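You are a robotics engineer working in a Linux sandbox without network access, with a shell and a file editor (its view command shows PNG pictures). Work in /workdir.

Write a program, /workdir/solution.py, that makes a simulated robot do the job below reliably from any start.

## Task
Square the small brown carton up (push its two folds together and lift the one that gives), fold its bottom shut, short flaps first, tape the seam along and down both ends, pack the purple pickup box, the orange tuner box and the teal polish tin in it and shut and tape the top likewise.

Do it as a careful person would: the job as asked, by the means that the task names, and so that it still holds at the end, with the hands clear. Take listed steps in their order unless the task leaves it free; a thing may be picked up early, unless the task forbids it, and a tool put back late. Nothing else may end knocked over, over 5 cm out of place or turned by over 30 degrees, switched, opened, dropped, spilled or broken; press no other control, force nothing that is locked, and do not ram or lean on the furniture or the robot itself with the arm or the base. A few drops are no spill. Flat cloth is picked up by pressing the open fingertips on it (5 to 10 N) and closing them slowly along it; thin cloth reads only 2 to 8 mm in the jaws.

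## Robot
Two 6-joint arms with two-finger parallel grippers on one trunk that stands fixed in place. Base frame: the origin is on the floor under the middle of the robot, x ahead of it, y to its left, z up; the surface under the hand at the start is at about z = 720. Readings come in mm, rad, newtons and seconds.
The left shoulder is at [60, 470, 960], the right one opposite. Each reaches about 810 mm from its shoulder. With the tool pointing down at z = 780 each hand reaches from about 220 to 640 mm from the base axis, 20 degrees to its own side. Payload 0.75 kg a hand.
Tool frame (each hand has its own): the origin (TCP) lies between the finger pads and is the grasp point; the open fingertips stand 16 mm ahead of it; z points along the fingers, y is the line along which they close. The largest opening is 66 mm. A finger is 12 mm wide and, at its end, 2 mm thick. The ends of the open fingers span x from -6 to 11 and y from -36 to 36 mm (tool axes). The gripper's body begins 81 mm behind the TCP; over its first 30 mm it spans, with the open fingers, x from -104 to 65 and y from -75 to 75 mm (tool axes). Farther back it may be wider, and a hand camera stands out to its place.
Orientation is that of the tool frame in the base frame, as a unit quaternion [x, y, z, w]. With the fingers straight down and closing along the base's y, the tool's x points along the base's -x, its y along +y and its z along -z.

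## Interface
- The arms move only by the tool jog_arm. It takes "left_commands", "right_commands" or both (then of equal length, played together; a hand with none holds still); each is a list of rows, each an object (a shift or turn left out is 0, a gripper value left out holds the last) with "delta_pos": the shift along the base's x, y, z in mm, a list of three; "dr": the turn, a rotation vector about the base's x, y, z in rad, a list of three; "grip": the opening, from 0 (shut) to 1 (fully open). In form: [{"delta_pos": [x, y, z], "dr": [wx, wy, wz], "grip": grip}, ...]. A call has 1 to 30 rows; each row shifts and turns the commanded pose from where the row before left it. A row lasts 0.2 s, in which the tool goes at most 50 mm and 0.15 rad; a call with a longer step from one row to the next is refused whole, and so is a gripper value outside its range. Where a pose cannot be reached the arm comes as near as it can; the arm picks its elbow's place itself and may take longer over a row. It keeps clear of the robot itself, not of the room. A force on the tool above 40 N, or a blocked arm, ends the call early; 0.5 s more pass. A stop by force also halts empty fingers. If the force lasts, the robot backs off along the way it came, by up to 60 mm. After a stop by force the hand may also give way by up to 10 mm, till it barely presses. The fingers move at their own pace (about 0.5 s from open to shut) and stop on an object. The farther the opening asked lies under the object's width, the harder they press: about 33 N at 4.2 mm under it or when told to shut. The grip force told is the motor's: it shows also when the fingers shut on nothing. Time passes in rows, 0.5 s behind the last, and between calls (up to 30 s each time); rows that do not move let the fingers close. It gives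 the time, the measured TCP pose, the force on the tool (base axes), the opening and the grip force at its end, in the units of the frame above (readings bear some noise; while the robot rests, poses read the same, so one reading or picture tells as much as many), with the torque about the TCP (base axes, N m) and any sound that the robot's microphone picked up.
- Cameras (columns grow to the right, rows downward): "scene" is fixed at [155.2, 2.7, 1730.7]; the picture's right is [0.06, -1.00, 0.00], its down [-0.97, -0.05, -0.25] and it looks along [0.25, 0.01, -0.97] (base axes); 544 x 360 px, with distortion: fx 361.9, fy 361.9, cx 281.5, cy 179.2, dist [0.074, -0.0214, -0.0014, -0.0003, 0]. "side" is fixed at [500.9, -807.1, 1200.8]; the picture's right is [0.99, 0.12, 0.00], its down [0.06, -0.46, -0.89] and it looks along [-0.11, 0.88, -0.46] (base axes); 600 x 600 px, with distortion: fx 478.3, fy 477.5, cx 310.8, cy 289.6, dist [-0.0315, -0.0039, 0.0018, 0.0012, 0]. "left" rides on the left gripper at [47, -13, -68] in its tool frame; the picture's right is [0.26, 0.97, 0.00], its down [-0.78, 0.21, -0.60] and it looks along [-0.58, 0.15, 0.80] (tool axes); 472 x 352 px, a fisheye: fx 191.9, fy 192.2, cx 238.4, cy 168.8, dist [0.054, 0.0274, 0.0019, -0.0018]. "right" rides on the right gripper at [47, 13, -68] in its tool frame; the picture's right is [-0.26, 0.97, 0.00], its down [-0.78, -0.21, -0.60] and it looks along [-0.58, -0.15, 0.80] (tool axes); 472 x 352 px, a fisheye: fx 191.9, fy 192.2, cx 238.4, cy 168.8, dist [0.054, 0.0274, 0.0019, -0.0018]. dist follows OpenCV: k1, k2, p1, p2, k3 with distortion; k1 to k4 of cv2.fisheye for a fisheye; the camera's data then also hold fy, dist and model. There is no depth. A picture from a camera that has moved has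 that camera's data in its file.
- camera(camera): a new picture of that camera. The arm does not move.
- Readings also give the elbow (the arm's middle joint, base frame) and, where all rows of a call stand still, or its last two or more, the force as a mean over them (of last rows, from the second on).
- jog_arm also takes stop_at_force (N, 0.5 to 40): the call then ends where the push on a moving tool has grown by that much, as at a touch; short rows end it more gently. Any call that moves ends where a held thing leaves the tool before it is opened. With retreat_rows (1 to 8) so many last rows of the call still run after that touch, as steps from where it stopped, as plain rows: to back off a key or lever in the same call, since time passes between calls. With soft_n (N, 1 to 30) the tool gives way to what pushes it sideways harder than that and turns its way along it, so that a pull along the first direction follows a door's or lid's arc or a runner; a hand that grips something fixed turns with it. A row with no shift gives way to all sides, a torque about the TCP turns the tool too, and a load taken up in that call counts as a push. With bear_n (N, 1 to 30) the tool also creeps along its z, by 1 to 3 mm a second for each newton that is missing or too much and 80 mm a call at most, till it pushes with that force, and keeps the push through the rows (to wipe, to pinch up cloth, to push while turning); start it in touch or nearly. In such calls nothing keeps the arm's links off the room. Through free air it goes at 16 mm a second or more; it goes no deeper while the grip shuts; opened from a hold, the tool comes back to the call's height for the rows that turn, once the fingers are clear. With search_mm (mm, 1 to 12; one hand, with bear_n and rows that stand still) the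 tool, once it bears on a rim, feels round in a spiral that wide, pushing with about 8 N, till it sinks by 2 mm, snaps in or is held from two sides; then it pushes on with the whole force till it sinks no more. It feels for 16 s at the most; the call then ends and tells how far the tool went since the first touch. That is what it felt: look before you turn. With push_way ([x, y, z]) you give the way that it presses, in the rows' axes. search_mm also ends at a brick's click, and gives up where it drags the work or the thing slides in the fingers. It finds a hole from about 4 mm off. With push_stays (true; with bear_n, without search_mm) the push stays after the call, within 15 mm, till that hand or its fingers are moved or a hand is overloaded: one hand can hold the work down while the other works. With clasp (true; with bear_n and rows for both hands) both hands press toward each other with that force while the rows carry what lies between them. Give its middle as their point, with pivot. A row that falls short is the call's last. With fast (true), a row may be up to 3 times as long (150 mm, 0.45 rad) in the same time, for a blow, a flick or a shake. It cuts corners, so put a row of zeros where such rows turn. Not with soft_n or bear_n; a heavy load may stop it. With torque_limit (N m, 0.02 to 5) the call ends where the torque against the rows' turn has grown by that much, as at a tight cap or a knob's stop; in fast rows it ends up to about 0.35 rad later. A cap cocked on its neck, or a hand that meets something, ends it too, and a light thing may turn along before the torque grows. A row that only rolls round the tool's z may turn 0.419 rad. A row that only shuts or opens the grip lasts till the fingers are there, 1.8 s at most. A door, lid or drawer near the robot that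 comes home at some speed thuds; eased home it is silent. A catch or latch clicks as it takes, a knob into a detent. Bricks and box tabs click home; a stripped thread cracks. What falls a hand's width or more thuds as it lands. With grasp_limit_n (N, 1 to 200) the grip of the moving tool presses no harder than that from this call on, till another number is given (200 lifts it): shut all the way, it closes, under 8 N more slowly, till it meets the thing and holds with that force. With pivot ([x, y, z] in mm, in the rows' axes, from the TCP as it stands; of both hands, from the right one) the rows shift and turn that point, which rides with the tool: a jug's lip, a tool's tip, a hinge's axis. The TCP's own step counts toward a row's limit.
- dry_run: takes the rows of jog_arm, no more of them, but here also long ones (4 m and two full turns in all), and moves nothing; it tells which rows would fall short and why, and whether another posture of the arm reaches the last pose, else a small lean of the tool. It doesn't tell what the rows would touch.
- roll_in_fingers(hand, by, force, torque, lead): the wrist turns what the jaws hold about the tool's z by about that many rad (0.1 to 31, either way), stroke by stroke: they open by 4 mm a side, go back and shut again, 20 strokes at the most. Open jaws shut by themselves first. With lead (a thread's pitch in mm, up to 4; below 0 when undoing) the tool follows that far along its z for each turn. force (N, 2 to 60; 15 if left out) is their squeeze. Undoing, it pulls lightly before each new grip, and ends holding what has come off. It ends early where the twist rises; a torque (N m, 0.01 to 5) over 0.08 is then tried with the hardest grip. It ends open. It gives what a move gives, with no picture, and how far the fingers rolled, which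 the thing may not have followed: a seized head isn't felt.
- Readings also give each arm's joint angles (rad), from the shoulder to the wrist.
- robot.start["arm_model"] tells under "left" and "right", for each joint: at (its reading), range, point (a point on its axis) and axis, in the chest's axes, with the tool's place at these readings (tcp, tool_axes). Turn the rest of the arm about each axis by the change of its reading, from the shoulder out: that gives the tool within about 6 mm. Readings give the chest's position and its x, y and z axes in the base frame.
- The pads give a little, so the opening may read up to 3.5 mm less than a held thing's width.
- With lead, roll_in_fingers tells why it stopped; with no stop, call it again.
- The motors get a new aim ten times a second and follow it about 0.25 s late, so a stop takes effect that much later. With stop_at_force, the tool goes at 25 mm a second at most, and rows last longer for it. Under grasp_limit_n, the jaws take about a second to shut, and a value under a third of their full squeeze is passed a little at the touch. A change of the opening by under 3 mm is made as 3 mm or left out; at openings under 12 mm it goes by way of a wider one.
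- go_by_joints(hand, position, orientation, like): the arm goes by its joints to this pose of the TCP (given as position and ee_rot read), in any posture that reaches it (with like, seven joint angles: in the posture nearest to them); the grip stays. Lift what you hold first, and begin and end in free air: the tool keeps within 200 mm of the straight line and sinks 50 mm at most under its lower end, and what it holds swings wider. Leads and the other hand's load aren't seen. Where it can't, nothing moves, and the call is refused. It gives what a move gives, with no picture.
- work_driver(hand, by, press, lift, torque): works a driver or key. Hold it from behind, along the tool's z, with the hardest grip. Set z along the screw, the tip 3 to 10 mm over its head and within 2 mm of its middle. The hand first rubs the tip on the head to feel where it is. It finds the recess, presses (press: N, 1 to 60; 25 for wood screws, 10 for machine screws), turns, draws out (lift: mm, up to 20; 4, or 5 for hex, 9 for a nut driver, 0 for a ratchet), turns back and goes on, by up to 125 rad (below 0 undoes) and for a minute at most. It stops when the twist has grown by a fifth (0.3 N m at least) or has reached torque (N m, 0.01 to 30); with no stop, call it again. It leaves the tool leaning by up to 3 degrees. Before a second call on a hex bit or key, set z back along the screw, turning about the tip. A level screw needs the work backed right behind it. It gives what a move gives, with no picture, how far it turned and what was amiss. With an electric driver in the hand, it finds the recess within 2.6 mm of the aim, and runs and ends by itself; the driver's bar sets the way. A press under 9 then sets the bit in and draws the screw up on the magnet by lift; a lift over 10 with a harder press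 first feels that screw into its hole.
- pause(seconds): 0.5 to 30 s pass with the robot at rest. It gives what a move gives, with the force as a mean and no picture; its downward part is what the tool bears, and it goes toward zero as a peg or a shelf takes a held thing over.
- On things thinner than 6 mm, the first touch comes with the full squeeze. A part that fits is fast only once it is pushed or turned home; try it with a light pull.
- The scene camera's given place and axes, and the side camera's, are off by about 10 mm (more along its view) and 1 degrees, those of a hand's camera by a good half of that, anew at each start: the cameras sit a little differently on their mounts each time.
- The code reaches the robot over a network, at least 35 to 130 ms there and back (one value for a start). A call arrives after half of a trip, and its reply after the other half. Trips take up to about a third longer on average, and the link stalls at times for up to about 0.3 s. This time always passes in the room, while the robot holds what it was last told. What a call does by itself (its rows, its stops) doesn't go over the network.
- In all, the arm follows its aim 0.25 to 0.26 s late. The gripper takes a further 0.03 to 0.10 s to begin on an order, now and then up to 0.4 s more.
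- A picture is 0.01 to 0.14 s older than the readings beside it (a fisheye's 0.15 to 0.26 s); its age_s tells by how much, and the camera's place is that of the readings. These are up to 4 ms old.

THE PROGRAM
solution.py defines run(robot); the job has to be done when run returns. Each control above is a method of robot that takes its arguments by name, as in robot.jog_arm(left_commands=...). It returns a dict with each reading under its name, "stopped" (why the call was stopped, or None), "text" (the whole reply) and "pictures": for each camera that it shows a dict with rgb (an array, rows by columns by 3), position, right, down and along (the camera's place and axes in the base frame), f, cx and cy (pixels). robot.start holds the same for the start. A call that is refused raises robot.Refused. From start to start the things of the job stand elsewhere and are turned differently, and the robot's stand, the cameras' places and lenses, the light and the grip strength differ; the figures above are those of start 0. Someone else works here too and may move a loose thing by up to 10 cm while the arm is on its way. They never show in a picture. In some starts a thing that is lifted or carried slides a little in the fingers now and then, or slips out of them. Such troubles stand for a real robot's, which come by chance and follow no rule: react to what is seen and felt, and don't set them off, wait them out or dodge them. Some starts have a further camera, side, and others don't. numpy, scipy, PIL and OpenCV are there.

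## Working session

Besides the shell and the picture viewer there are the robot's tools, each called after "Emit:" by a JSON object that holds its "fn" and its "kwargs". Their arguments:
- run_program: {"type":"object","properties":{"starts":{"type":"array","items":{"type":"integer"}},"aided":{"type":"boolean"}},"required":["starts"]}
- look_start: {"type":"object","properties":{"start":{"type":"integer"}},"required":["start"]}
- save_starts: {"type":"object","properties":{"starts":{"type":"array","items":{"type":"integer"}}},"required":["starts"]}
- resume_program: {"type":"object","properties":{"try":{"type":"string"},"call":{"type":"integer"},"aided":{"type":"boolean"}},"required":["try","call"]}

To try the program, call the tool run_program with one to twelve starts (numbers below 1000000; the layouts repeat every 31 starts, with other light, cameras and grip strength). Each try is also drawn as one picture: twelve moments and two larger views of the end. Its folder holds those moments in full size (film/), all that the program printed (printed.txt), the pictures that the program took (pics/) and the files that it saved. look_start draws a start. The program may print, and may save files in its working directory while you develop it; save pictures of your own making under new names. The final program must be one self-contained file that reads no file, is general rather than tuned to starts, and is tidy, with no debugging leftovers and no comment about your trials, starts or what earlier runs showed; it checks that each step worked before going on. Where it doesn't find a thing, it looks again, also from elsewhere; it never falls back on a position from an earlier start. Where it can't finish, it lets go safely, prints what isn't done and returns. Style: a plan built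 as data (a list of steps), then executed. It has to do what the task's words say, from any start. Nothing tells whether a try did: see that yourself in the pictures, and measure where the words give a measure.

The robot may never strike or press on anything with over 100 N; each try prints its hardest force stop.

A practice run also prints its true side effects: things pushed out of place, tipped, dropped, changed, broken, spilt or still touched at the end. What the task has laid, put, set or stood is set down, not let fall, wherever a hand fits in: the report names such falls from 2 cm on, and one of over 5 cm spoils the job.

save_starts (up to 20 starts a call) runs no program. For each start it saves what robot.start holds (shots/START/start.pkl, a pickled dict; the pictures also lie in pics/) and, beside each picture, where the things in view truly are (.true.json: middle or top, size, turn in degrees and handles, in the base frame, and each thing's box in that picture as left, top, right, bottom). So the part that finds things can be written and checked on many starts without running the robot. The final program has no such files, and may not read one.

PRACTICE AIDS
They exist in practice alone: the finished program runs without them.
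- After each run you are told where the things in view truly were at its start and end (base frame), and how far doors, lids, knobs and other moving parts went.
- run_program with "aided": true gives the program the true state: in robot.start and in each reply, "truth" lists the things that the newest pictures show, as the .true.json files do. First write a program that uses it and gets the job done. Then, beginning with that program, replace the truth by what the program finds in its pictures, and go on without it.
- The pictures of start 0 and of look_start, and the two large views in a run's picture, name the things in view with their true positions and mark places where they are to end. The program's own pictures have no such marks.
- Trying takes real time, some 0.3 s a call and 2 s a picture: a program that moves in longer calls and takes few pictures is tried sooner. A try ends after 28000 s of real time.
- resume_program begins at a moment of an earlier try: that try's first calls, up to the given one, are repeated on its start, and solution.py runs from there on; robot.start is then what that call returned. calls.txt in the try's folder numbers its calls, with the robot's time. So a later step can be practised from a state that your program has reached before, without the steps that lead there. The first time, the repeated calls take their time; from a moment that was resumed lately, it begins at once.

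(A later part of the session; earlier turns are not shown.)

```bash
cd /workdir; ls runs | tail -30; grep -H -B1 "TROUBLE\|FAILED" runs/099_start*/log.txt | cut -c1-260
```

```text
096_start3007
096_start3008
096_start3009
096_start3010
096_start3011
097_start3012
097_start3013
097_start3014
097_start3016
097_start3017
097_start3018
097_start3019
097_start3023
097_start3024
097_start3026
097_start3028
097_start3030
098_start3005
099_start3021
099_start3022
099_start3035
099_start3036
099_start3041
099_start3047
099_start3048
099_start3049
099_start3050
099_start3057
099_start3059
099_start3061
runs/099_start3021/log.txt-600 pack the tin: the tin has moved
runs/099_start3021/log.txt:600 TROUBLE [('pack', 2607), ('pass_on', 2558), ('pick', 2504), ('check_closely', 1432)] [(520, 'purple pickup box'), (583, 'orange tuner box'), (598, 'teal polish tin'), (599, 'teal polish tin')]
--
runs/099_start3035/log.txt-601 pack the tin: the tin has moved
runs/099_start3035/log.txt:601 TROUBLE [('pack', 2607), ('pass_on', 2558), ('pick', 2504), ('check_closely', 1432)] [(522, 'purple pickup box'), (599, 'teal polish tin')]
--
runs/099_start3036/log.txt-730 fold the long top flaps: a long flap has not come over the short ones
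runs/099_start3036/log.txt:730 TROUBLE [('fold_long_flaps', 2016), ('roll_long_flaps', 2009)] [(520, 'purple pickup box'), (650, 'purple pickup box'), (650, 'orange tuner box'), (650, 'teal polish tin'), (717, 'purple pickup box'), (717, 'teal polish tin'), (7
--
runs/099_start3036/log.txt-921 tape the top: stopped in row 19 (right hand): the held thing left the tool; the commanded pose is now the measured one
runs/099_start3036/log.txt:921 TROUBLE [('tape', 2366), ('put_gun_back', 2157), ('move', 369), ('send', 364)] [(520, 'purple pickup box'), (650, 'purple pickup box'), (650, 'orange tuner box'), (650, 'teal polish tin'), (717, 'purple pickup box'), (717, 'teal 
--
runs/099_start3036/log.txt-973 tape the top: stopped in row 5 (right hand): the held thing left the tool; the commanded pose is now the measured one
runs/099_start3036/log.txt:973 TROUBLE [('recover_gun', 2734), ('lay_over', 2715), ('move', 369), ('send', 364)] [(520, 'purple pickup box'), (650, 'purple pickup box'), (650, 'orange tuner box'), (650, 'teal polish tin'), (717, 'purple pickup box'), (717, 'te
--
runs/099_start3041/log.txt-540 pack the orange box: the orange box has moved
runs/099_start3041/log.txt:540 TROUBLE [('pack', 2612), ('pick', 2504), ('check_closely', 1432)] [(488, 'purple pickup box'), (494, 'purple pickup box'), (538, 'orange tuner box'), (539, 'orange tuner box')]
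--
runs/099_start3047/log.txt-611 pack the tin: the tin has moved
runs/099_start3047/log.txt:611 TROUBLE [('pack', 2607), ('pass_on', 2558), ('pick', 2504), ('check_closely', 1432)] [(533, 'purple pickup box'), (609, 'teal polish tin'), (610, 'teal polish tin')]
--
runs/099_start3048/log.txt-647 pack the tin: stopped in row 6 (right hand): the held thing left the tool; the commanded pose is now the measured one
runs/099_start3048/log.txt:647 TROUBLE [('pack', 2614), ('move', 369), ('send', 364)] [(533, 'purple pickup box')]
--
runs/099_start3049/log.txt-310 tape the bottom: stopped in row 8 (right hand): the force on the tool passed its limit at 40 N (the readings are from after the stop); the commanded pose is now the measured one
runs/099_start3049/log.txt:310 TROUBLE [('tape', 2362), ('take_gun', 2141), ('grip_handle', 2128), ('settle', 383)] 
--
runs/099_start3049/log.txt-435 tape the bottom: the tape does not hold the seam and both ends
runs/099_start3049/log.txt:435 TROUBLE [('tape', 2370)] 
--
runs/099_start3050/log.txt-631 pack the tin: the tin has moved
runs/099_start3050/log.txt:631 TROUBLE [('pack', 2612), ('pick', 2504), ('check_closely', 1432)] [(519, 'purple pickup box'), (525, 'purple pickup box'), (629, 'teal polish tin'), (630, 'teal polish tin')]
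--
runs/099_start3057/log.txt-393 tape the bottom: the roller does not come to rest on the end
runs/099_start3057/log.txt:393 TROUBLE [('tape', 2364), ('tape_second_half', 2306), ('lay', 2278), ('land_on_second_end', 2272)] 
--
runs/099_start3061/log.txt-581 pack the orange box: the orange box has moved
runs/099_start3061/log.txt:581 TROUBLE [('pack', 2612), ('pick', 2504), ('check_closely', 1432)] [(580, 'orange tuner box')]
--
runs/099_start3061/log.txt-607 pack the orange box: the orange box is not between the fingers
runs/099_start3061/log.txt:607 TROUBLE [('pack', 2607), ('pass_on', 2558), ('pick', 2512), ('grasp', 1385)] [(580, 'orange tuner box')]
--
runs/099_start3061/log.txt-633 pack the orange box: the orange box is not between the fingers
runs/099_start3061/log.txt:633 TROUBLE [('pack', 2607), ('pass_on', 2558), ('pick', 2512), ('grasp', 1385)] [(580, 'orange tuner box'), (615, 'orange tuner box'), (616, 'orange tuner box')]
```

```bash
cd /workdir; awk '$1>=570 && $1<=700' runs/099_start3061/log.txt | cut -c1-220 | head -120; sed -n 575,665p runs/099_start3061/calls.txt | cut -c1-160
```

```text
574  look orange m0.76 n91 err [1 0 0]
578  look orange m0.78 n91 err [1 1 0]
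581  close orange box 0.17 [-9 5 0]
581 pack the orange box: the orange box has moved
581 TROUBLE [('pack', 2612), ('pick', 2504), ('check_closely', 1432)] [(580, 'orange tuner box')]
586  l e[0 0 7] f[2 0 0] r e[-2 -3 -13] f[-2 -3 1] C[411 -208 772] d-52 th87
592  look carton m0.63 n242 err [-3 -1 0] th1 [-2 -1 4 2] C[411 -207 772] d-52 th87
596  look orange m0.74 n102 err [1 0 0]
600  look orange m0.73 n102 err [1 0 0]
600  spot [318 45 255] 0 24 -12 0.94
603  close orange box 1.22 [3 0 0]
606 astride l e[0 1 2] f[-1 2 2] o66 in [5 -1 17] C [-333 40] z [720.0, 765.0] tilt 0 dy0 C[411 -208] d-52 
607 pack the orange box: the orange box is not between the fingers
607 TROUBLE [('pack', 2607), ('pass_on', 2558), ('pick', 2512), ('grasp', 1385)] [(580, 'orange tuner box')]
612  l e[0 0 0] f[-1 2 3] o54 r e[-1 -1 -4] f[0 1 0] C[411 -208 772] d-52 th87 B[90 0 90 90]
616  ! heard: thud
618  look carton m0.63 n241 err [-3 -2 0] th1 [-2 -1 4 2] C[411 -207 772] d-52 th87
622  look orange m0.76 n104 err [1 0 0]
626  look orange m0.76 n104 err [1 0 0]
626  spot [318 45 255] 0 24 -12 0.55
629  close orange box 1.42 [3 0 0]
632 astride l e[0 0 1] f[-3 2 2] o66 in [5 -1 15] C [-349 63] z [720.0, 765.0] tilt 0 dy0 C[411 -208] d-52 
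633 pack the orange box: the orange box is not between the fingers
633 TROUBLE [('pack', 2607), ('pass_on', 2558), ('pick', 2512), ('grasp', 1385)] [(580, 'orange tuner box'), (615, 'orange tuner box'), (616, 'orange tuner box')]
638  l e[0 0 0] f[-3 3 4] o54 r e[0 -1 -10] f[0 1 0] C[411 -208 772] d-52 th87 B[90 0 90 90]
642  ! heard: thud
644  look carton m0.64 n242 err [-4 -2 0] th1 [-2 -1 4 3] C[411 -207 772] d-52 th87
648  look orange m0.78 n107 err [2 -1 0]
652  look orange m0.77 n107 err [2 -1 0]
652  spot [318 45 255] 0 12 -12 0.47
655  close orange box 1.43 [2 0 0]
658 astride l e[-1 0 0] f[1 0 2] o66 in [3 -2 15] C [-369 86] z [720.0, 765.0] tilt 0 dy0 C[411 -208] d-52 
659 held l e[-1 1 -2] f[0 1 9] o54 in [2 -2 14] C [-370 86] z [720.0, 765.0] tilt 0 dy0 C[411 -208] d-52 
663 low l e[0 0 -2] f[1 -2 -6] o52 in [2 -2 14] C [-257 80] z [725.0, 778.0] tilt 9 dy1 C[411 -208] d-52 
666 down l e[1 -2 1] f[-4 5 2] o52 in [2 -3 13] C [-254 79] z [720.0, 769.0] tilt 5 dy1 C[411 -208] d-52 
667 open l e[2 -2 1] f[-4 4 1] o66 in [3 -2 15] C [-254 80] z [720.0, 765.0] tilt 0 dy1 C[411 -208] d-52 
674  look orange m0.77 n91 err [1 1 0]
678  look orange m0.77 n91 err [1 0 0]
681  close orange box 1.27 [1 1 0]
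685 astride r e[0 2 3] f[-2 -4 1] o66 in [29 2 7] C [-254 80] z [720.0, 765.0] tilt 0 dy0 C[411 -208] d-52 
686 held r e[0 2 3] f[-2 -5 2] o49 in [29 2 5] C [-254 80] z [720.0, 765.0] tilt 0 dy0 C[411 -208] d-52 
690 over r e[-1 1 1] f[0 0 -5] o49 in [28 1 5] C [-17 0] z [908.0, 954.0] tilt 1 dy1 C[411 -208] d-52 
692 inside r e[0 1 0] f[-2 -2 -2] o49 in [29 2 5] C [-18 0] z [792.0, 837.0] tilt 0 dy0 C[411 -208] d-52 
694 down r e[0 -1 0] f[0 1 0] o49 in [29 2 5] C [-17 -1] z [732.0, 778.0] tilt 0 dy1 C[411 -208] d-52 
695 open r e[-1 -1 0] f[0 0 2] o62 in [31 -1 12] C [-14 -1] z [724.0, 772.0] tilt 4 dy-1 C[411 -208] d-52 
699 again r e[0 -1 -1] f[1 0 4] o50 in [32 2 14] C [-16 -2] z [724.0, 772.0] tilt 5 dy1 C[411 -208] d-52 
700 at end r e[1 -3 -3] f[-2 -2 -2] o50 in [32 2 14] C [-60 -1] z [728.0, 788.0] tilt 21 dy2 C[410 -207] d-52 
575 1131.7 s pause
576 1131.8 s camera
577 1132.0 s camera
578 1132.2 s camera
579 1138.6 s jog_arm
580 1139.8 s pause
581 1139.9 s camera
582 1141.8 s pause
583 1141.9 s camera
584 1142.1 s camera
585 1142.2 s camera
586 1142.4 s camera
587 1143.4 s jog_arm
588 1144.2 s jog_arm
589 1146.9 s jog_arm
590 1152.6 s jog_arm
591 1152.7 s camera
592 1152.9 s camera
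593 1159.4 s pause
594 1159.5 s camera
595 1159.6 s camera
596 1159.8 s camera
597 1161.1 s pause
598 1161.2 s camera
599 1161.4 s camera
600 1161.5 s camera
601 1170.1 s jog_arm
602 1171.2 s pause
603 1171.3 s camera
604 1173.9 s jog_arm
605 1174.8 s jog_arm
606 1176.2 s jog_arm
607 1177.6 s jog_arm
608 1178.8 s pause
609 1178.9 s camera
610 1179.0 s camera
611 1179.2 s camera
612 1179.3 s camera
613 1180.1 s jog_arm
614 1181.0 s jog_arm
615 1183.6 s jog_arm
616 1189.8 s jog_arm
617 1189.9 s camera
618 1190.0 s camera
619 1197.9 s pause
620 1198.0 s camera
621 1198.2 s camera
622 1198.4 s camera
623 1199.7 s pause
624 1199.9 s camera
625 1200.0 s camera
626 1200.2 s camera
627 1208.4 s jog_arm
628 1209.6 s pause
629 1209.7 s camera
630 1212.0 s jog_arm
631 1212.8 s jog_arm
632 1214.3 s jog_arm
633 1215.7 s jog_arm
634 1216.8 s pause
635 1217.0 s camera
636 1217.1 s camera
637 1217.3 s camera
638 1217.5 s camera
639 1218.3 s jog_arm
640 1219.3 s jog_arm
641 1222.0 s jog_arm
642 1227.8 s jog_arm
643 1228.0 s camera
644 1228.1 s camera
645 1235.6 s pause
646 1235.8 s camera
647 1235.9 s camera
648 1236.1 s camera
649 1237.4 s pause
650 1237.5 s camera
651 1237.7 s camera
652 1237.8 s camera
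653 1246.9 s jog_arm
654 1248.0 s pause
655 1248.1 s camera
656 1250.4 s jog_arm
657 1251.3 s jog_arm
658 1252.8 s jog_arm
659 1254.2 s jog_arm
660 1256.4 s jog_arm
661 1258.3 s jog_arm
662 1259.2 s jog_arm
663 1260.0 s jog_arm
664 1261.0 s jog_arm
665 1262.9 s jog_arm
```

```bash
cd /workdir; cat src/j_pack.py
```

```text
# ---------------------------------------------------------------------------------------------------------------------
# Turning the carton over and packing it
# ---------------------------------------------------------------------------------------------------------------------
TURNING, PACKING = (385, -125, -70), (418, -195, -52)
AXLE, FLOOR, CARRYING, STOWING_TILT = 60, TABLE + 2 * CARD, TABLE + 245, 24
ENDS = {'purple box': 54, 'orange box': -54}


def clasping(carton, stance, height, angle, back, push):
    """The left tip, on which the carton turns, and the right fingers, which turn it by its other end wall."""
    along, middle = carton.axes[:, 0], at_height(carton.middle, TABLE + height)
    half = along * (LONG / 2 + CARD + back)
    driver = turn(along, angle) @ aim(carton.yaw + 180, 90 - 12 * cosd(angle), 180)
    return (Pose.touching(middle - half + Z * 8, aim(carton.yaw + stance[0], stance[1]), TIP_HIGH, 0, along * push),
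            Pose.touching(middle + half, driver, TIP, 40, -along * push))


def turning(carton, stance):
    start = 2 * LONG_HINGE + FLAP - AXLE
    return [clasping(carton, stance, *stage) for stage in (
        (start + 60, 0, 45, 0), (start, 0, 25, 0), (start, 0, 4, 0), (start, 0, 0, 13),
        *((180, angle, 0, 13) for angle in range(0, 181, 15)),
        (AXLE + 35, 180, 0, 13), (AXLE, 180, 0, 13), (AXLE, 180, 0, 1), (AXLE + 4, 180, 30, 0), (AXLE + 150, 180, 45, 0))]


def turning_site(job):
    """The least cost of turning the carton over, and the place for it."""
    def cost(place):
        carton = standing_carton(*place, BOTTOM)
        return (job.effort(job.both(turning(carton, (-15, 54))), 'carton') + lack(room_for(carton, job.obstacles('carton')), 36)
                + job.effort({hand: [cornering(carton, hand, 52, 45)] for hand in job.hands}, 'carton')
                + norm(np.subtract(place, TURNING) / (400, 400, 100)))

    return minimise(cost, (385, 345), (-125, -80, -35), (-70, -54))


def turn_over(job):
    def stance_for(carton):
        return min(((round(job.effort(job.both(turning(carton, stance)), 'carton'), 1), stance)
                    for stance in product((-15, -25, 0, 15), (54, 48, 60))), key=lambda found: found[0])

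    if job.carton.upper_end == TOP:
        return
    bring(job, *with_gun_aside(job, turning_site)[1])
    stance = stance_for(job.carton)[1]
    for hand, path in job.both(turning(job.carton, stance)).items():
        job.reach(hand, path, 'carton')
    carton = job.check('carton', *job.hands)
    _, ready, near, clasped, lifted, *rolls, low, down, eased, back, clear = turning(carton, stance)
    job.settle(job.both([ready]))
    job.move(job.both([near, clasped]), speed=25)
    sh(job, 'clasped %s' % (stance,), *job.hands)
    job.move(job.both([lifted]), speed=50)
    sh(job, 'lifted', *job.hands)
    job.move(job.both(rolls), spin=28)
    sh(job, 'rolled', *job.hands)
    job.move(job.both([low]), speed=50)
    sh(job, 'low', *job.hands)
    job.move(job.both([down]), speed=20)
    sh(job, 'down', *job.hands)
    job.move(job.both([eased]), speed=30)
    sh(job, 'eased', *job.hands)
    job.move(job.both([back, clear]), speed=70)
    job.things['carton'] = standing_carton(*carton.middle[:2], carton.yaw, TOP)
    job.see('carton')


def astride(thing, side, tilt, ahead=0, depth=8):
    """Open fingers across a box or a tin, with the tool tilted along it or so far to the side of that."""
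    return Pose(thing.middle + heading(thing.yaw + side) * ahead + Z * (thing.size[2] / 2 - depth), aim(thing.yaw + side, tilt), JAWS)


def leaning(grip, lean):
    return grip.turned(np.cross(grip.R[:, 1], Z), lean, grip.p - Z * 8)


def holding(held, thing):
    """The hand's pose that brings the thing in it to this place."""
    R = thing.axes @ held.axes.T
    return Pose(thing.middle - R @ held.middle, R)


def sides_of(thing):
    return range(0, 360, 20 if isinstance(thing, Tin) else 180)


def packing_grip(thing, side):
    """The hand has to keep to the carton's far wall, so it takes a box off its middle."""
    return astride(thing, side, STOWING_TILT, -2 if isinstance(thing, Tin) else 21, min(9, thing.size[2] - 35))


def stowed(carton, along, height, lean=0):
    """The hand's pose in the carton, so far along it, so high above the table and leaning so far toward that end."""
    far = heading(carton.yaw + 90)
    return Pose(at_height(carton.middle + carton.axes[:, 0] * along + far * 28, TABLE + height),
                turn(far, -lean) @ aim(carton.yaw + 90, STOWING_TILT))


def stowing(job, name, grip):
    """From the grip to as deep in the carton as the hand fits: a box a little toward its end, the tin between the boxes."""
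    between = np.clip(sum(job.packed.values()) / 2 - 1, -15, 15)
    end = stowed(job.carton, ENDS[name] / 4 if name in ENDS else between, 51)
    return [replace(pose, p=at_height(pose.p, CARRYING), gap=None) for pose in (grip, end)] + [end + Z * 60, end]


def beside_carton(job, hand, grip):
    """The cost of coming to a grip near the carton, or near the end of the arm's reach."""
    near = np.array([hand.joints_near(grip.back(distance), hand.joints) for distance in (0, 32, 65)])
    return 3 * lack(hand.clearance(near, [job.carton.hull()]).min(), 30) + 2 * lack(585 - hand.span(grip), 50)


def carrying_effort(job, hand, name, grip, path):
    """The cost of taking the thing by the grip and going along the path."""
    span = max(map(hand.span, in_step({hand: [grip, *path]}, 200, 50)[hand]))
    return (strain(hand, [grip.back(65), grip, *path], job.obstacles(name, 'carton'))[0]
            + beside_carton(job, hand, grip) + 2 * lack(595 - span, 25))


def best_packing(job, name, thing):
    """The least cost at which the right hand packs the thing from where it is, and the side from which it grips."""
    def cost(side):
        grip = packing_grip(thing, side)
        return carrying_effort(job, job.right, name, grip, stowing(job, name, grip))

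    outward = azimuth(thing.middle - job.right.shoulder) - thing.yaw
    side = min(sides_of(thing), key=lambda side: abs(wrap(side - outward)))
    return cost(side), side


def pick(job, hand, name, gripping, force, lean=0):
    """Take a box or the tin, after a last look with the hand's own camera. Leaning pads bring it into line with them."""
    thing = job.check_closely(name, hand)
    level = gripping(thing)
    grip = leaning(level, lean)
    job.settle({hand: grip.back(32)}, within=1.5, speed=70)
    job.move({hand: grip}, speed=40)
    ri(job, 'astride', hand, name)
    if hand.miss[2] > 7:
        raise Trouble(f'a finger has landed on the {name}')
    job.grasp(hand, name, thing.size[1] - 6, thing.size[1] + 4, force)
    held, hand.source = thing.within(hand.at), hand.at
    hand.held = replace(held, middle=held.middle * (1, 0, 1), axes=thing.within(level).axes)
    ri(job, 'held', hand, name)


def set_down(job, hand, name, end):
    job.settle({hand: end + Z * 12}, speed=60)
    ri(job, 'low', hand, name)
    job.touch(hand, -Z, 12)
    job.shift({hand: -Z * 3}, speed=15)
    ri(job, 'down', hand, name)
    job.things[name] = hand.held.carried(hand.at).laid()
    job.let_go(hand, JAWS)
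    ri(job, 'open', hand, name)


def pass_on(job, name):
    """The left hand sets the thing on a free spot of the table, turned as the right hand needs it."""
    def placed(x, y, yaw):
        return thing.placed(vec(x, y, 0), yaw).laid()

    def path(grip, held, goal):
        return [replace(grip + Z * 62, gap=None), holding(held, goal) + Z * 75, holding(held, goal)]

    def spot_cost(values):
        goal = placed(*values)
        return (best_packing(job, name, goal)[0] + carrying_effort(job, hand, name, astride(goal, 180, 0), [])
                + lack(room_for(goal, [PLATE, job.carton.hull(), *job.obstacles(name, 'carton')]), 25))

    def cost(choice):
        yaw, side, tilt, lean = choice
        level = astride(thing, side, tilt)
        grip = leaning(level, lean)
        way = path(grip, thing.within(level), placed(x, y, yaw))
        return (carrying_effort(job, hand, name, grip, way) + beside_carton(job, hand, way[-1])
                + abs(tilt) / 200 + abs(lean) / 30 + abs(wrap(yaw - thing.yaw)) / 3000)

    hand, thing = job.left, job.things[name]
    _, (x, y, yaw) = minimise(spot_cost, range(250, 440, 45), range(-60, 100, 35), (50, 75))
    yaws, leans = (range(0, 360, 60), [0]) if isinstance(thing, Tin) else ((yaw, yaw + 180), (0, 6, -6, 12, -12))
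    yaw, side, tilt, lean = min(product(yaws, sides_of(thing), (0, 12, -12, 24, -24), leans), key=cost)
    log('  spot', np.round([x, y, yaw]), side, tilt, lean, '%.2f' % cost((yaw, side, tilt, lean)))
    level = astride(thing, side, tilt)
    grip = leaning(level, lean)
    job.reach(hand, [grip.back(65), grip, *path(grip, thing.within(level), placed(x, y, yaw))], name, 'carton')
    pick(job, hand, name, lambda thing: astride(thing, side, tilt), 14, lean)
    *over, end = path(hand.goal, hand.held, placed(x, y, yaw))
    job.move({hand: over}, speed=120)
    set_down(job, hand, name, end)
    job.shift({hand: Z * 60}, speed=90)
    job.find_again(name)


def lies_inside(job, name):
    """Whether the thing shows in the carton, or else is nowhere to be seen beside it. If so, note where it is packed."""
    def inside():
        return job.carton.hull().distance(job.things[name].middle) < -15

    if inside():
        job.park()
        views = job.views(fixed=['scene'])
        if not job.look(name, views):
            job.spot_in(views, name, job.things[name].laid(), job.carton.middle, 300)
    if inside():
        job.packed[name] = (job.things.pop(name).middle - job.carton.middle) @ job.carton.axes[:, 0]
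    return name in job.packed


def shove_to_end(job, name):
    """Take the box anew by its upper edge and slide it to its end, leaning so as to stay clear of the short flap."""
    hand, thing = job.right, job.things[name]
    grip = replace(hand.goal, p=at_height(hand.at.p, FLOOR + thing.size[2] + 2))
    held = thing.within(grip)
    job.settle({hand: grip}, within=1.5, speed=30)
    job.grasp(hand, name, thing.size[1] - 6, thing.size[1] + 4)
    ri(job, 'again', hand, name)
    end = stowed(job.carton, ENDS[name], 65, 17 * np.sign(ENDS[name]))
    try:
        job.move({hand: [grip + Z * 10, end]}, speed=30, spin=10)
    except Trouble as trouble:
        print(f'sliding the {name} to its end: {trouble}')
    ri(job, 'at end', hand, name)
    job.things[name] = held.carried(hand.at).laid(FLOOR)
    job.let_go(hand, JAWS)
    ri(job, 'open', hand, name)
    job.shift({hand: -hand.at.R[:, 2] * 20 + Z * 12}, speed=50)


def pack(job, name):
    hand = job.right
    if lies_inside(job, name):
        return
    bring(job, *PACKING)
    if best_packing(job, name, job.find_again(name))[0] > 0.9:
        pass_on(job, name)
    thing = job.things[name]
    side = best_packing(job, name, thing)[1]
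    grip = packing_grip(thing, side)
    job.reach(hand, [grip.back(65), grip, *stowing(job, name, grip)], 'carton', *goods())
    pick(job, hand, name, lambda thing: packing_grip(thing, side), 200)
    high, over, inside, end = stowing(job, name, hand.goal)
    job.move({hand: [high, over]}, speed=120)
    job.settle({hand: over + -Z * 20})
    ri(job, 'over', hand, name)
    job.settle({hand: inside}, speed=60)
    ri(job, 'inside', hand, name)
    job.touch(hand, -Z, 60, 0, 6)
    ri(job, 'down', hand, name)
    job.things[name] = hand.held.carried(hand.at).laid(FLOOR)
    job.let_go(hand, min(JAWS, thing.size[1] + 12))
    ri(job, 'open', hand, name)
    if name in ENDS and hand.at.p[2] < end.p[2] + 22:
        shove_to_end(job, name)
    job.move({hand: [inside, over]}, speed=70)
    job.see('carton')
    if not lies_inside(job, name):
        raise Trouble(f'the {name} is not in the carton')
```

```bash
cd /workdir; cat src/f_job.py src/y_plan.py
```

```text
# ---------------------------------------------------------------------------------------------------------------------
# What is known of the bench, and the moves and looks that all steps share
# ---------------------------------------------------------------------------------------------------------------------
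PARK = (285, 552, 1090, 20, 10, 0)
LOOKOUTS = [(450, 200, 920, -80, 50, 160), (280, -30, 940, 10, 25, -5), (330, 100, 970, -30, 20, 0),
            (420, 220, 920, -125, 35, -35), (270, -30, 930, 20, 50, -130), (260, 290, 920, -80, 30, -25)]


def posture(hand, row):
    """Joint angles for a row of x, y, z, azimuth, tilt and roll of the left hand; mirrored for the right one."""
    x, y, z, toward, tilt, roll = row
    return hand.track([Pose(vec(x, y * hand.side, z), aim(toward * hand.side, tilt, roll * hand.side))], False)[0][0]


def lack(have, ample):
    """A cost that is 0 where there is ample room and 1 where there is none."""
    return max(0.0, 1 - have / ample) ** 2


def strain(hand, poses, boxes):
    """The cost of following the poses past the boxes, and the joint angles to begin with."""
    options, steps = [], in_step({hand: poses}, 200, 50)[hand]
    hardest = int(np.argmax([norm(pose.force) for pose in steps]))
    for flipped in (False, True):
        q, room = hand.track(steps, flipped)
        cost = lack(room, 0.2) + 0.02 * (flipped != (hand.joints[4] < 0))
        if cost < 30:
            stretch = norm(hand.pose(q[hardest] + hand.give(q[hardest], steps[hardest])).p - hand.pose(q[hardest]).p)
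            cost += lack(62 - stretch, 12) + lack(hand.clearance(q, boxes, max(pose.gap or 0 for pose in poses)).min(), 25)
        options.append((cost, q[0]))
    return min(options, key=lambda option: option[0])


def room_for(thing, boxes):
    """How far the thing keeps off the boxes, seen from above."""
    corners = np.array([box.corners() for box in thing.boxes()])[:, BOX_EDGES]
    points = corners[:, :, :1] + (corners[:, :, 1:] - corners[:, :, :1]) * np.linspace(0, 1, 5)[:, None]
    return min(replace(box, size=box.size + Z * 400).distance(points).min() for box in boxes)


def descend(cost, values, steps):
    """Values near the given ones at which the cost is low, by trying ever shorter steps along each of them."""
    values = np.array(values, float)
    best = cost(values)
    for size in (1, 0.5, 0.25):
        for _ in range(6):
            tries = [values + step * size for step in np.concatenate([np.diag(steps), -np.diag(steps)])]
            costs = [cost(attempt) for attempt in tries]
            if min(costs) >= best:
                break
            best, values = min(costs), tries[int(np.argmin(costs))]
    return best, values


def minimise(cost, *ranges):
    """The least cost and its values, from the best few points of a grid."""
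    starts = sorted(product(*ranges), key=cost)[:3]
    return min((descend(cost, start, [(r[1] - r[0]) / 2 for r in ranges]) for start in starts), key=lambda found: found[0])


class Job(Rig):
    def __init__(self, robot):
        super().__init__(robot)
        self.errors = {name: np.zeros(6) for name in ('scene', 'side') if name in robot.start['pictures']}
        self.things, self.leaflet, self.calibrated = {}, [], False
        self.gun_home, self.gun_left, self.gun_astray = None, None, False
        self.work, self.creased, self.doubted, self.packed = None, set(), [], {}

    @property
    def carton(self):
        return self.things['carton']

    def resting(self, *but):
        """The things that no hand holds."""
        return [thing for name, thing in self.things.items() if name not in (*but, self.left.holds, self.right.holds)]

    def obstacles(self, *but):
        return self.leaflet + [box for thing in self.resting(*but) for box in thing.boxes()]

    def views(self, *hands, fixed=None):
        """New pictures from the hands' cameras and from those that stand still."""
        if hands:
            self.wait(0.5)
        return [view_of(self.call('camera', camera=name)['pictures'][name], name, self.hands, self.errors.get(name))
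                for name in [*(self.errors if fixed is None else fixed), *(hand.name for hand in hands)]]

    def go(self, hand, joints, gap=JAWS):
        """Go through free air to the joint angles, round the carton rather than between its flaps."""
        self.swing(hand, joints, self.obstacles() + [thing.hull() for thing in self.resting() if isinstance(thing, Carton)], gap)

    def park(self, *hands):
        for hand in hands or self.hands:
            if np.abs(posture(hand, PARK) - hand.joints).max() > 0.15:
                self.go(hand, posture(hand, PARK))

    def reach(self, hand, poses, *touched):
        """Go to the first pose in a posture from which the hand can follow the rest."""
        cost, q = strain(hand, poses, self.obstacles(*touched))
        if cost > 2.5:
            raise Trouble(f'the {hand.name} hand has no room for its next move')
        self.go(hand, q, poses[0].gap)

    def grasp(self, hand, what, least, most, force=200):
        self.grip({hand: 0}, grasp_limit_n=force)
        if not least < hand.gap < most:
            raise Trouble(f'the {what} is not between the fingers')
        hand.holds = what

    def effort(self, paths, *touched):
        boxes = self.obstacles(*touched)
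        return sum(strain(hand, poses, boxes)[0] for hand, poses in paths.items())

    def both(self, pairs):
        """Paths for the two hands from pairs of poses."""
        return {hand: list(poses) for hand, poses in zip(self.hands, zip(*pairs))}

    def look(self, name, views, guesses=(), radius=0, angle=0):
        """Bring a thing's place up to date, searching so far round the guesses. False if it is not seen there."""
        guesses = list(guesses or [self.things[name]])
        if radius:
            afar, yaws = [view for view in views if not view.hand], np.arange(-angle, angle + 1, 3)
            peaks = sorted((peak for guess in guesses for peak in sweep(guess, afar, radius, yaws)), key=lambda peak: -peak[0])
            guesses = guesses[:1] + [guess for _, guess in peaks[:5]]
        (found,), result = best_fit(guesses, views, self.resting(name, 'board'))
        seen = result.match > (0.4 if name == 'carton' and self.calibrated else 0.3) and result.count > 12
        if seen:
            self.things[name] = found
        self.noted(name, found, result)
        return seen

    def see(self, name, *guesses):
        """Find a thing again, with the hands out of the way."""
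        self.park()
        views = self.views()
        if not any(self.look(name, views, guesses, radius, angle) for radius, angle in ((39, 15), (126, 36), (220, 90))):
            raise Trouble(f'the {name} is not where or as it should be')
        return self.things[name]

    def check(self, name, *hands):
        """A last look at a thing from the hands that are about to touch it."""
        before = self.things[name]
        if not self.look(name, self.views(*hands)) or norm(self.things[name].middle - before.middle) > 20:
            raise Trouble(f'the {name} has moved')
        return self.things[name]

    def check_closely(self, name, hand):
        """A last look at a box or the tin. A poor match stops the hand, but only once at the same place."""
        before = self.things[name]
        found, match = fit_close(before, *self.views(hand, fixed=()))
        log('  close', name, '%.2f' % match, (found.middle - before.middle).round())
        if match < 0.85 and all(norm(place - before.middle) > 10 for place in self.doubted):
            self.doubted.append(before.middle)
            raise Trouble(f'the {name} has moved')
        self.things[name] = found
        return found

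    def find(self, name, thing, around, radius):
        """Look for a thing that lies flat: with the hands parked, then from elsewhere, and at last farther round."""
        def all_views():
            self.park()
            yield self.views(self.right if name == 'gun' else self.left)
            for hand, row in product(self.hands, LOOKOUTS[1:3]):
                self.park(self.other(hand))
                self.go(hand, posture(hand, row))
                yield self.views(hand, fixed=())

        tried = []
        for views in all_views():
            if self.spot_in(views, name, thing, around, radius):
                return
            tried.append(views)
        if not any(self.spot_in(views, name, thing, around, 2.5 * radius) for views in tried):
            raise Trouble(f'the {name} is not to be seen')

    def find_again(self, name):
        """Find a box, the tin or the gun near its last place, on the board or beside it."""
        self.find(name, self.things[name], self.things[name].middle, 170)
        thing, (board,) = self.things[name], self.things['board'].boxes()
        if name in goods():
            raised = board.distance(at_height(thing.middle, board.middle[2])) < 0
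            self.things[name] = replace(thing, middle=thing.laid().middle + Z * board.size[2] * raised)
            self.park()
            self.look(name, self.views(self.left))
        return self.things[name]

    def masked(self, view, name):
        """The view without the other things, which might be taken for the named one."""
        view = copy(view)
        view.usable = view.usable.copy()
        for box in self.obstacles(name, 'board', *(goods() if name == 'board' else ())):
            view.leave_out(box.corners(), 0)
        return view

    def spot_in(self, views, name, thing, around, radius):
        """Whether the thing shows by its colours in any of the views from above, and then by its edges in all of them."""
        guesses = [guess for view in views if view.name != 'side' for guess in spot(thing, self.masked(view, name), around, radius)]
        return bool(guesses) and self.look(name, views, guesses)


def survey(job):
    """Find all things, and learn from them where the cameras and the fingertips truly are."""
    job.things.clear()
    job.park()
    fixed = job.views()
    job.leaflet = find_leaflet(fixed[0])
    wanted = [('carton', flat_carton(), vec(400, -150, 0), 280), ('board', order_board(), vec(420, 200, 0), 280),
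              *((name, thing, vec(420, 200, 0), 330) for name, thing in goods().items())]
    for name, *search in wanted:
        if not job.spot_in(fixed[:1], name, *search):
            job.find(name, *search)
            job.park()
    views = list(fixed)
    for hand in job.hands:
        for row in LOOKOUTS:
            job.go(hand, posture(hand, row))
            views += job.views(hand, fixed=())
        job.park(hand)
    marks = ['carton', 'board', 'purple box', 'orange box']
    fitted, offs = calibrate([job.things[name] for name in marks], views, job.hands)
    if fixed[0] not in offs or min(sum(view.hand is hand for view in offs) for hand in job.hands) < 4:
        raise Trouble('the pictures do not agree with each other')
    job.errors = {view.name: offs[view] for view in fixed if view in offs}
    job.things.update(zip(marks, fitted))
    job.calibrated = True
    views = job.views()
    for name, *search in wanted:
        if name not in marks or not job.look(name, views):
            job.find(name, *search)
    job.find('gun', Gun(vec(0, 0, TABLE + 29), np.eye(3)), vec(420, -470, 0), 240)
    job.gun_home = job.gun_left = job.things['gun']


# ---------------------------------------------------------------------------------------------------------------------
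# The plan
# ---------------------------------------------------------------------------------------------------------------------
ATTEMPTS = 5
PLAN = [
    ('look round and calibrate', survey),
    ('square the carton up', square_up),
    ('stand it on end', stand_up),
    ('fold the short bottom flaps', fold_short_flaps),
    ('fold the long bottom flaps', fold_long_flaps),
    ('tape the bottom', tape),
    ('leave the gun where it was', straighten_gun),
    ('turn the carton over', turn_over),
    ('pack the purple box', pack, 'purple box'),
    ('pack the orange box', pack, 'orange box'),
    ('pack the tin', pack, 'tin'),
    ('fold the short top flaps', fold_short_flaps),
    ('fold the long top flaps', fold_long_flaps),
    ('tape the top', tape),
    ('leave the gun where it was', straighten_gun),
]


def let_go_safely(job):
    """Put down what the hands hold, and draw them back the way their fingers point."""
    job.release(job.right)
    if job.right.holds == 'gun' and job.right.held and job.right.gap > 10:
        lift_off(job)
        put_gun_back(job)
    job.release(job.left)
    for hand in sorted(job.hands, key=lambda hand: bool(hand.held)):
        name = hand.holds
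        job.gun_astray |= name == 'gun'
        if hand.held and hand.gap < 10:
            job.things[name] = hand.held.carried(hand.at).laid()
            job.let_go(hand, JAWS)
        elif hand.held:
            high = max(hand.at.p[2], CARRYING)
            job.move({hand: [replace(pose, p=at_height(pose.p, high)) for pose in (hand.at, hand.source)]}, speed=100)
            set_down(job, hand, name, hand.source)
        elif name:
            job.let_go(hand, min(JAWS, hand.gap + 30))
        if hand.clearance(hand.joints[None], job.obstacles())[0] < 25:
            job.move({hand: [hand.goal.back(60), hand.goal.back(60) + Z * 50]}, speed=60)
        job.park(hand)


def find_carton(job):
    """Find the carton again, however far it stands open or its upper flaps are folded."""
    carton = job.carton
    shapes = [carton.sheared(shear) for shear in SHEARS] if carton.lying else [
        carton.bent(long, short, long, short) for long, short in ((0, 0), (0, 25), (0, 62), (25, 86), (52, 87))]
    job.park()
    views = job.views()
    places = [place for shape in [carton, *shapes] for _, place in sweep(shape, views, 90, np.arange(-30, 31, 3), 2)]
    if not job.look('carton', views, [carton, *places]):
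        job.see('carton', carton, *shapes)


def attempt(job, what, do, *arguments):
    """Do a step, and after any trouble look afresh and try again. False if it cannot be done."""
    for number in range(ATTEMPTS):
        try:
            if number and 'carton' in job.things:
                find_carton(job)
            if job.gun_astray:
                recover_gun(job)
            do(job, *arguments)
            return True
        except Exception as trouble:
            print(f'{what}: {trouble}')
            job.noted_trouble(trouble)
        for _ in range(3):
            try:
                let_go_safely(job)
                break
            except Exception as trouble:
                print(f'letting go: {trouble}')
    return False


def run(robot):
    job = Job(robot)
    for number, step in enumerate(PLAN):
        if not attempt(job, *step):
            print('Not done: ' + '; '.join(what for what, *_ in PLAN[number:]))
            return
    print('The carton is packed, shut and taped.')
```

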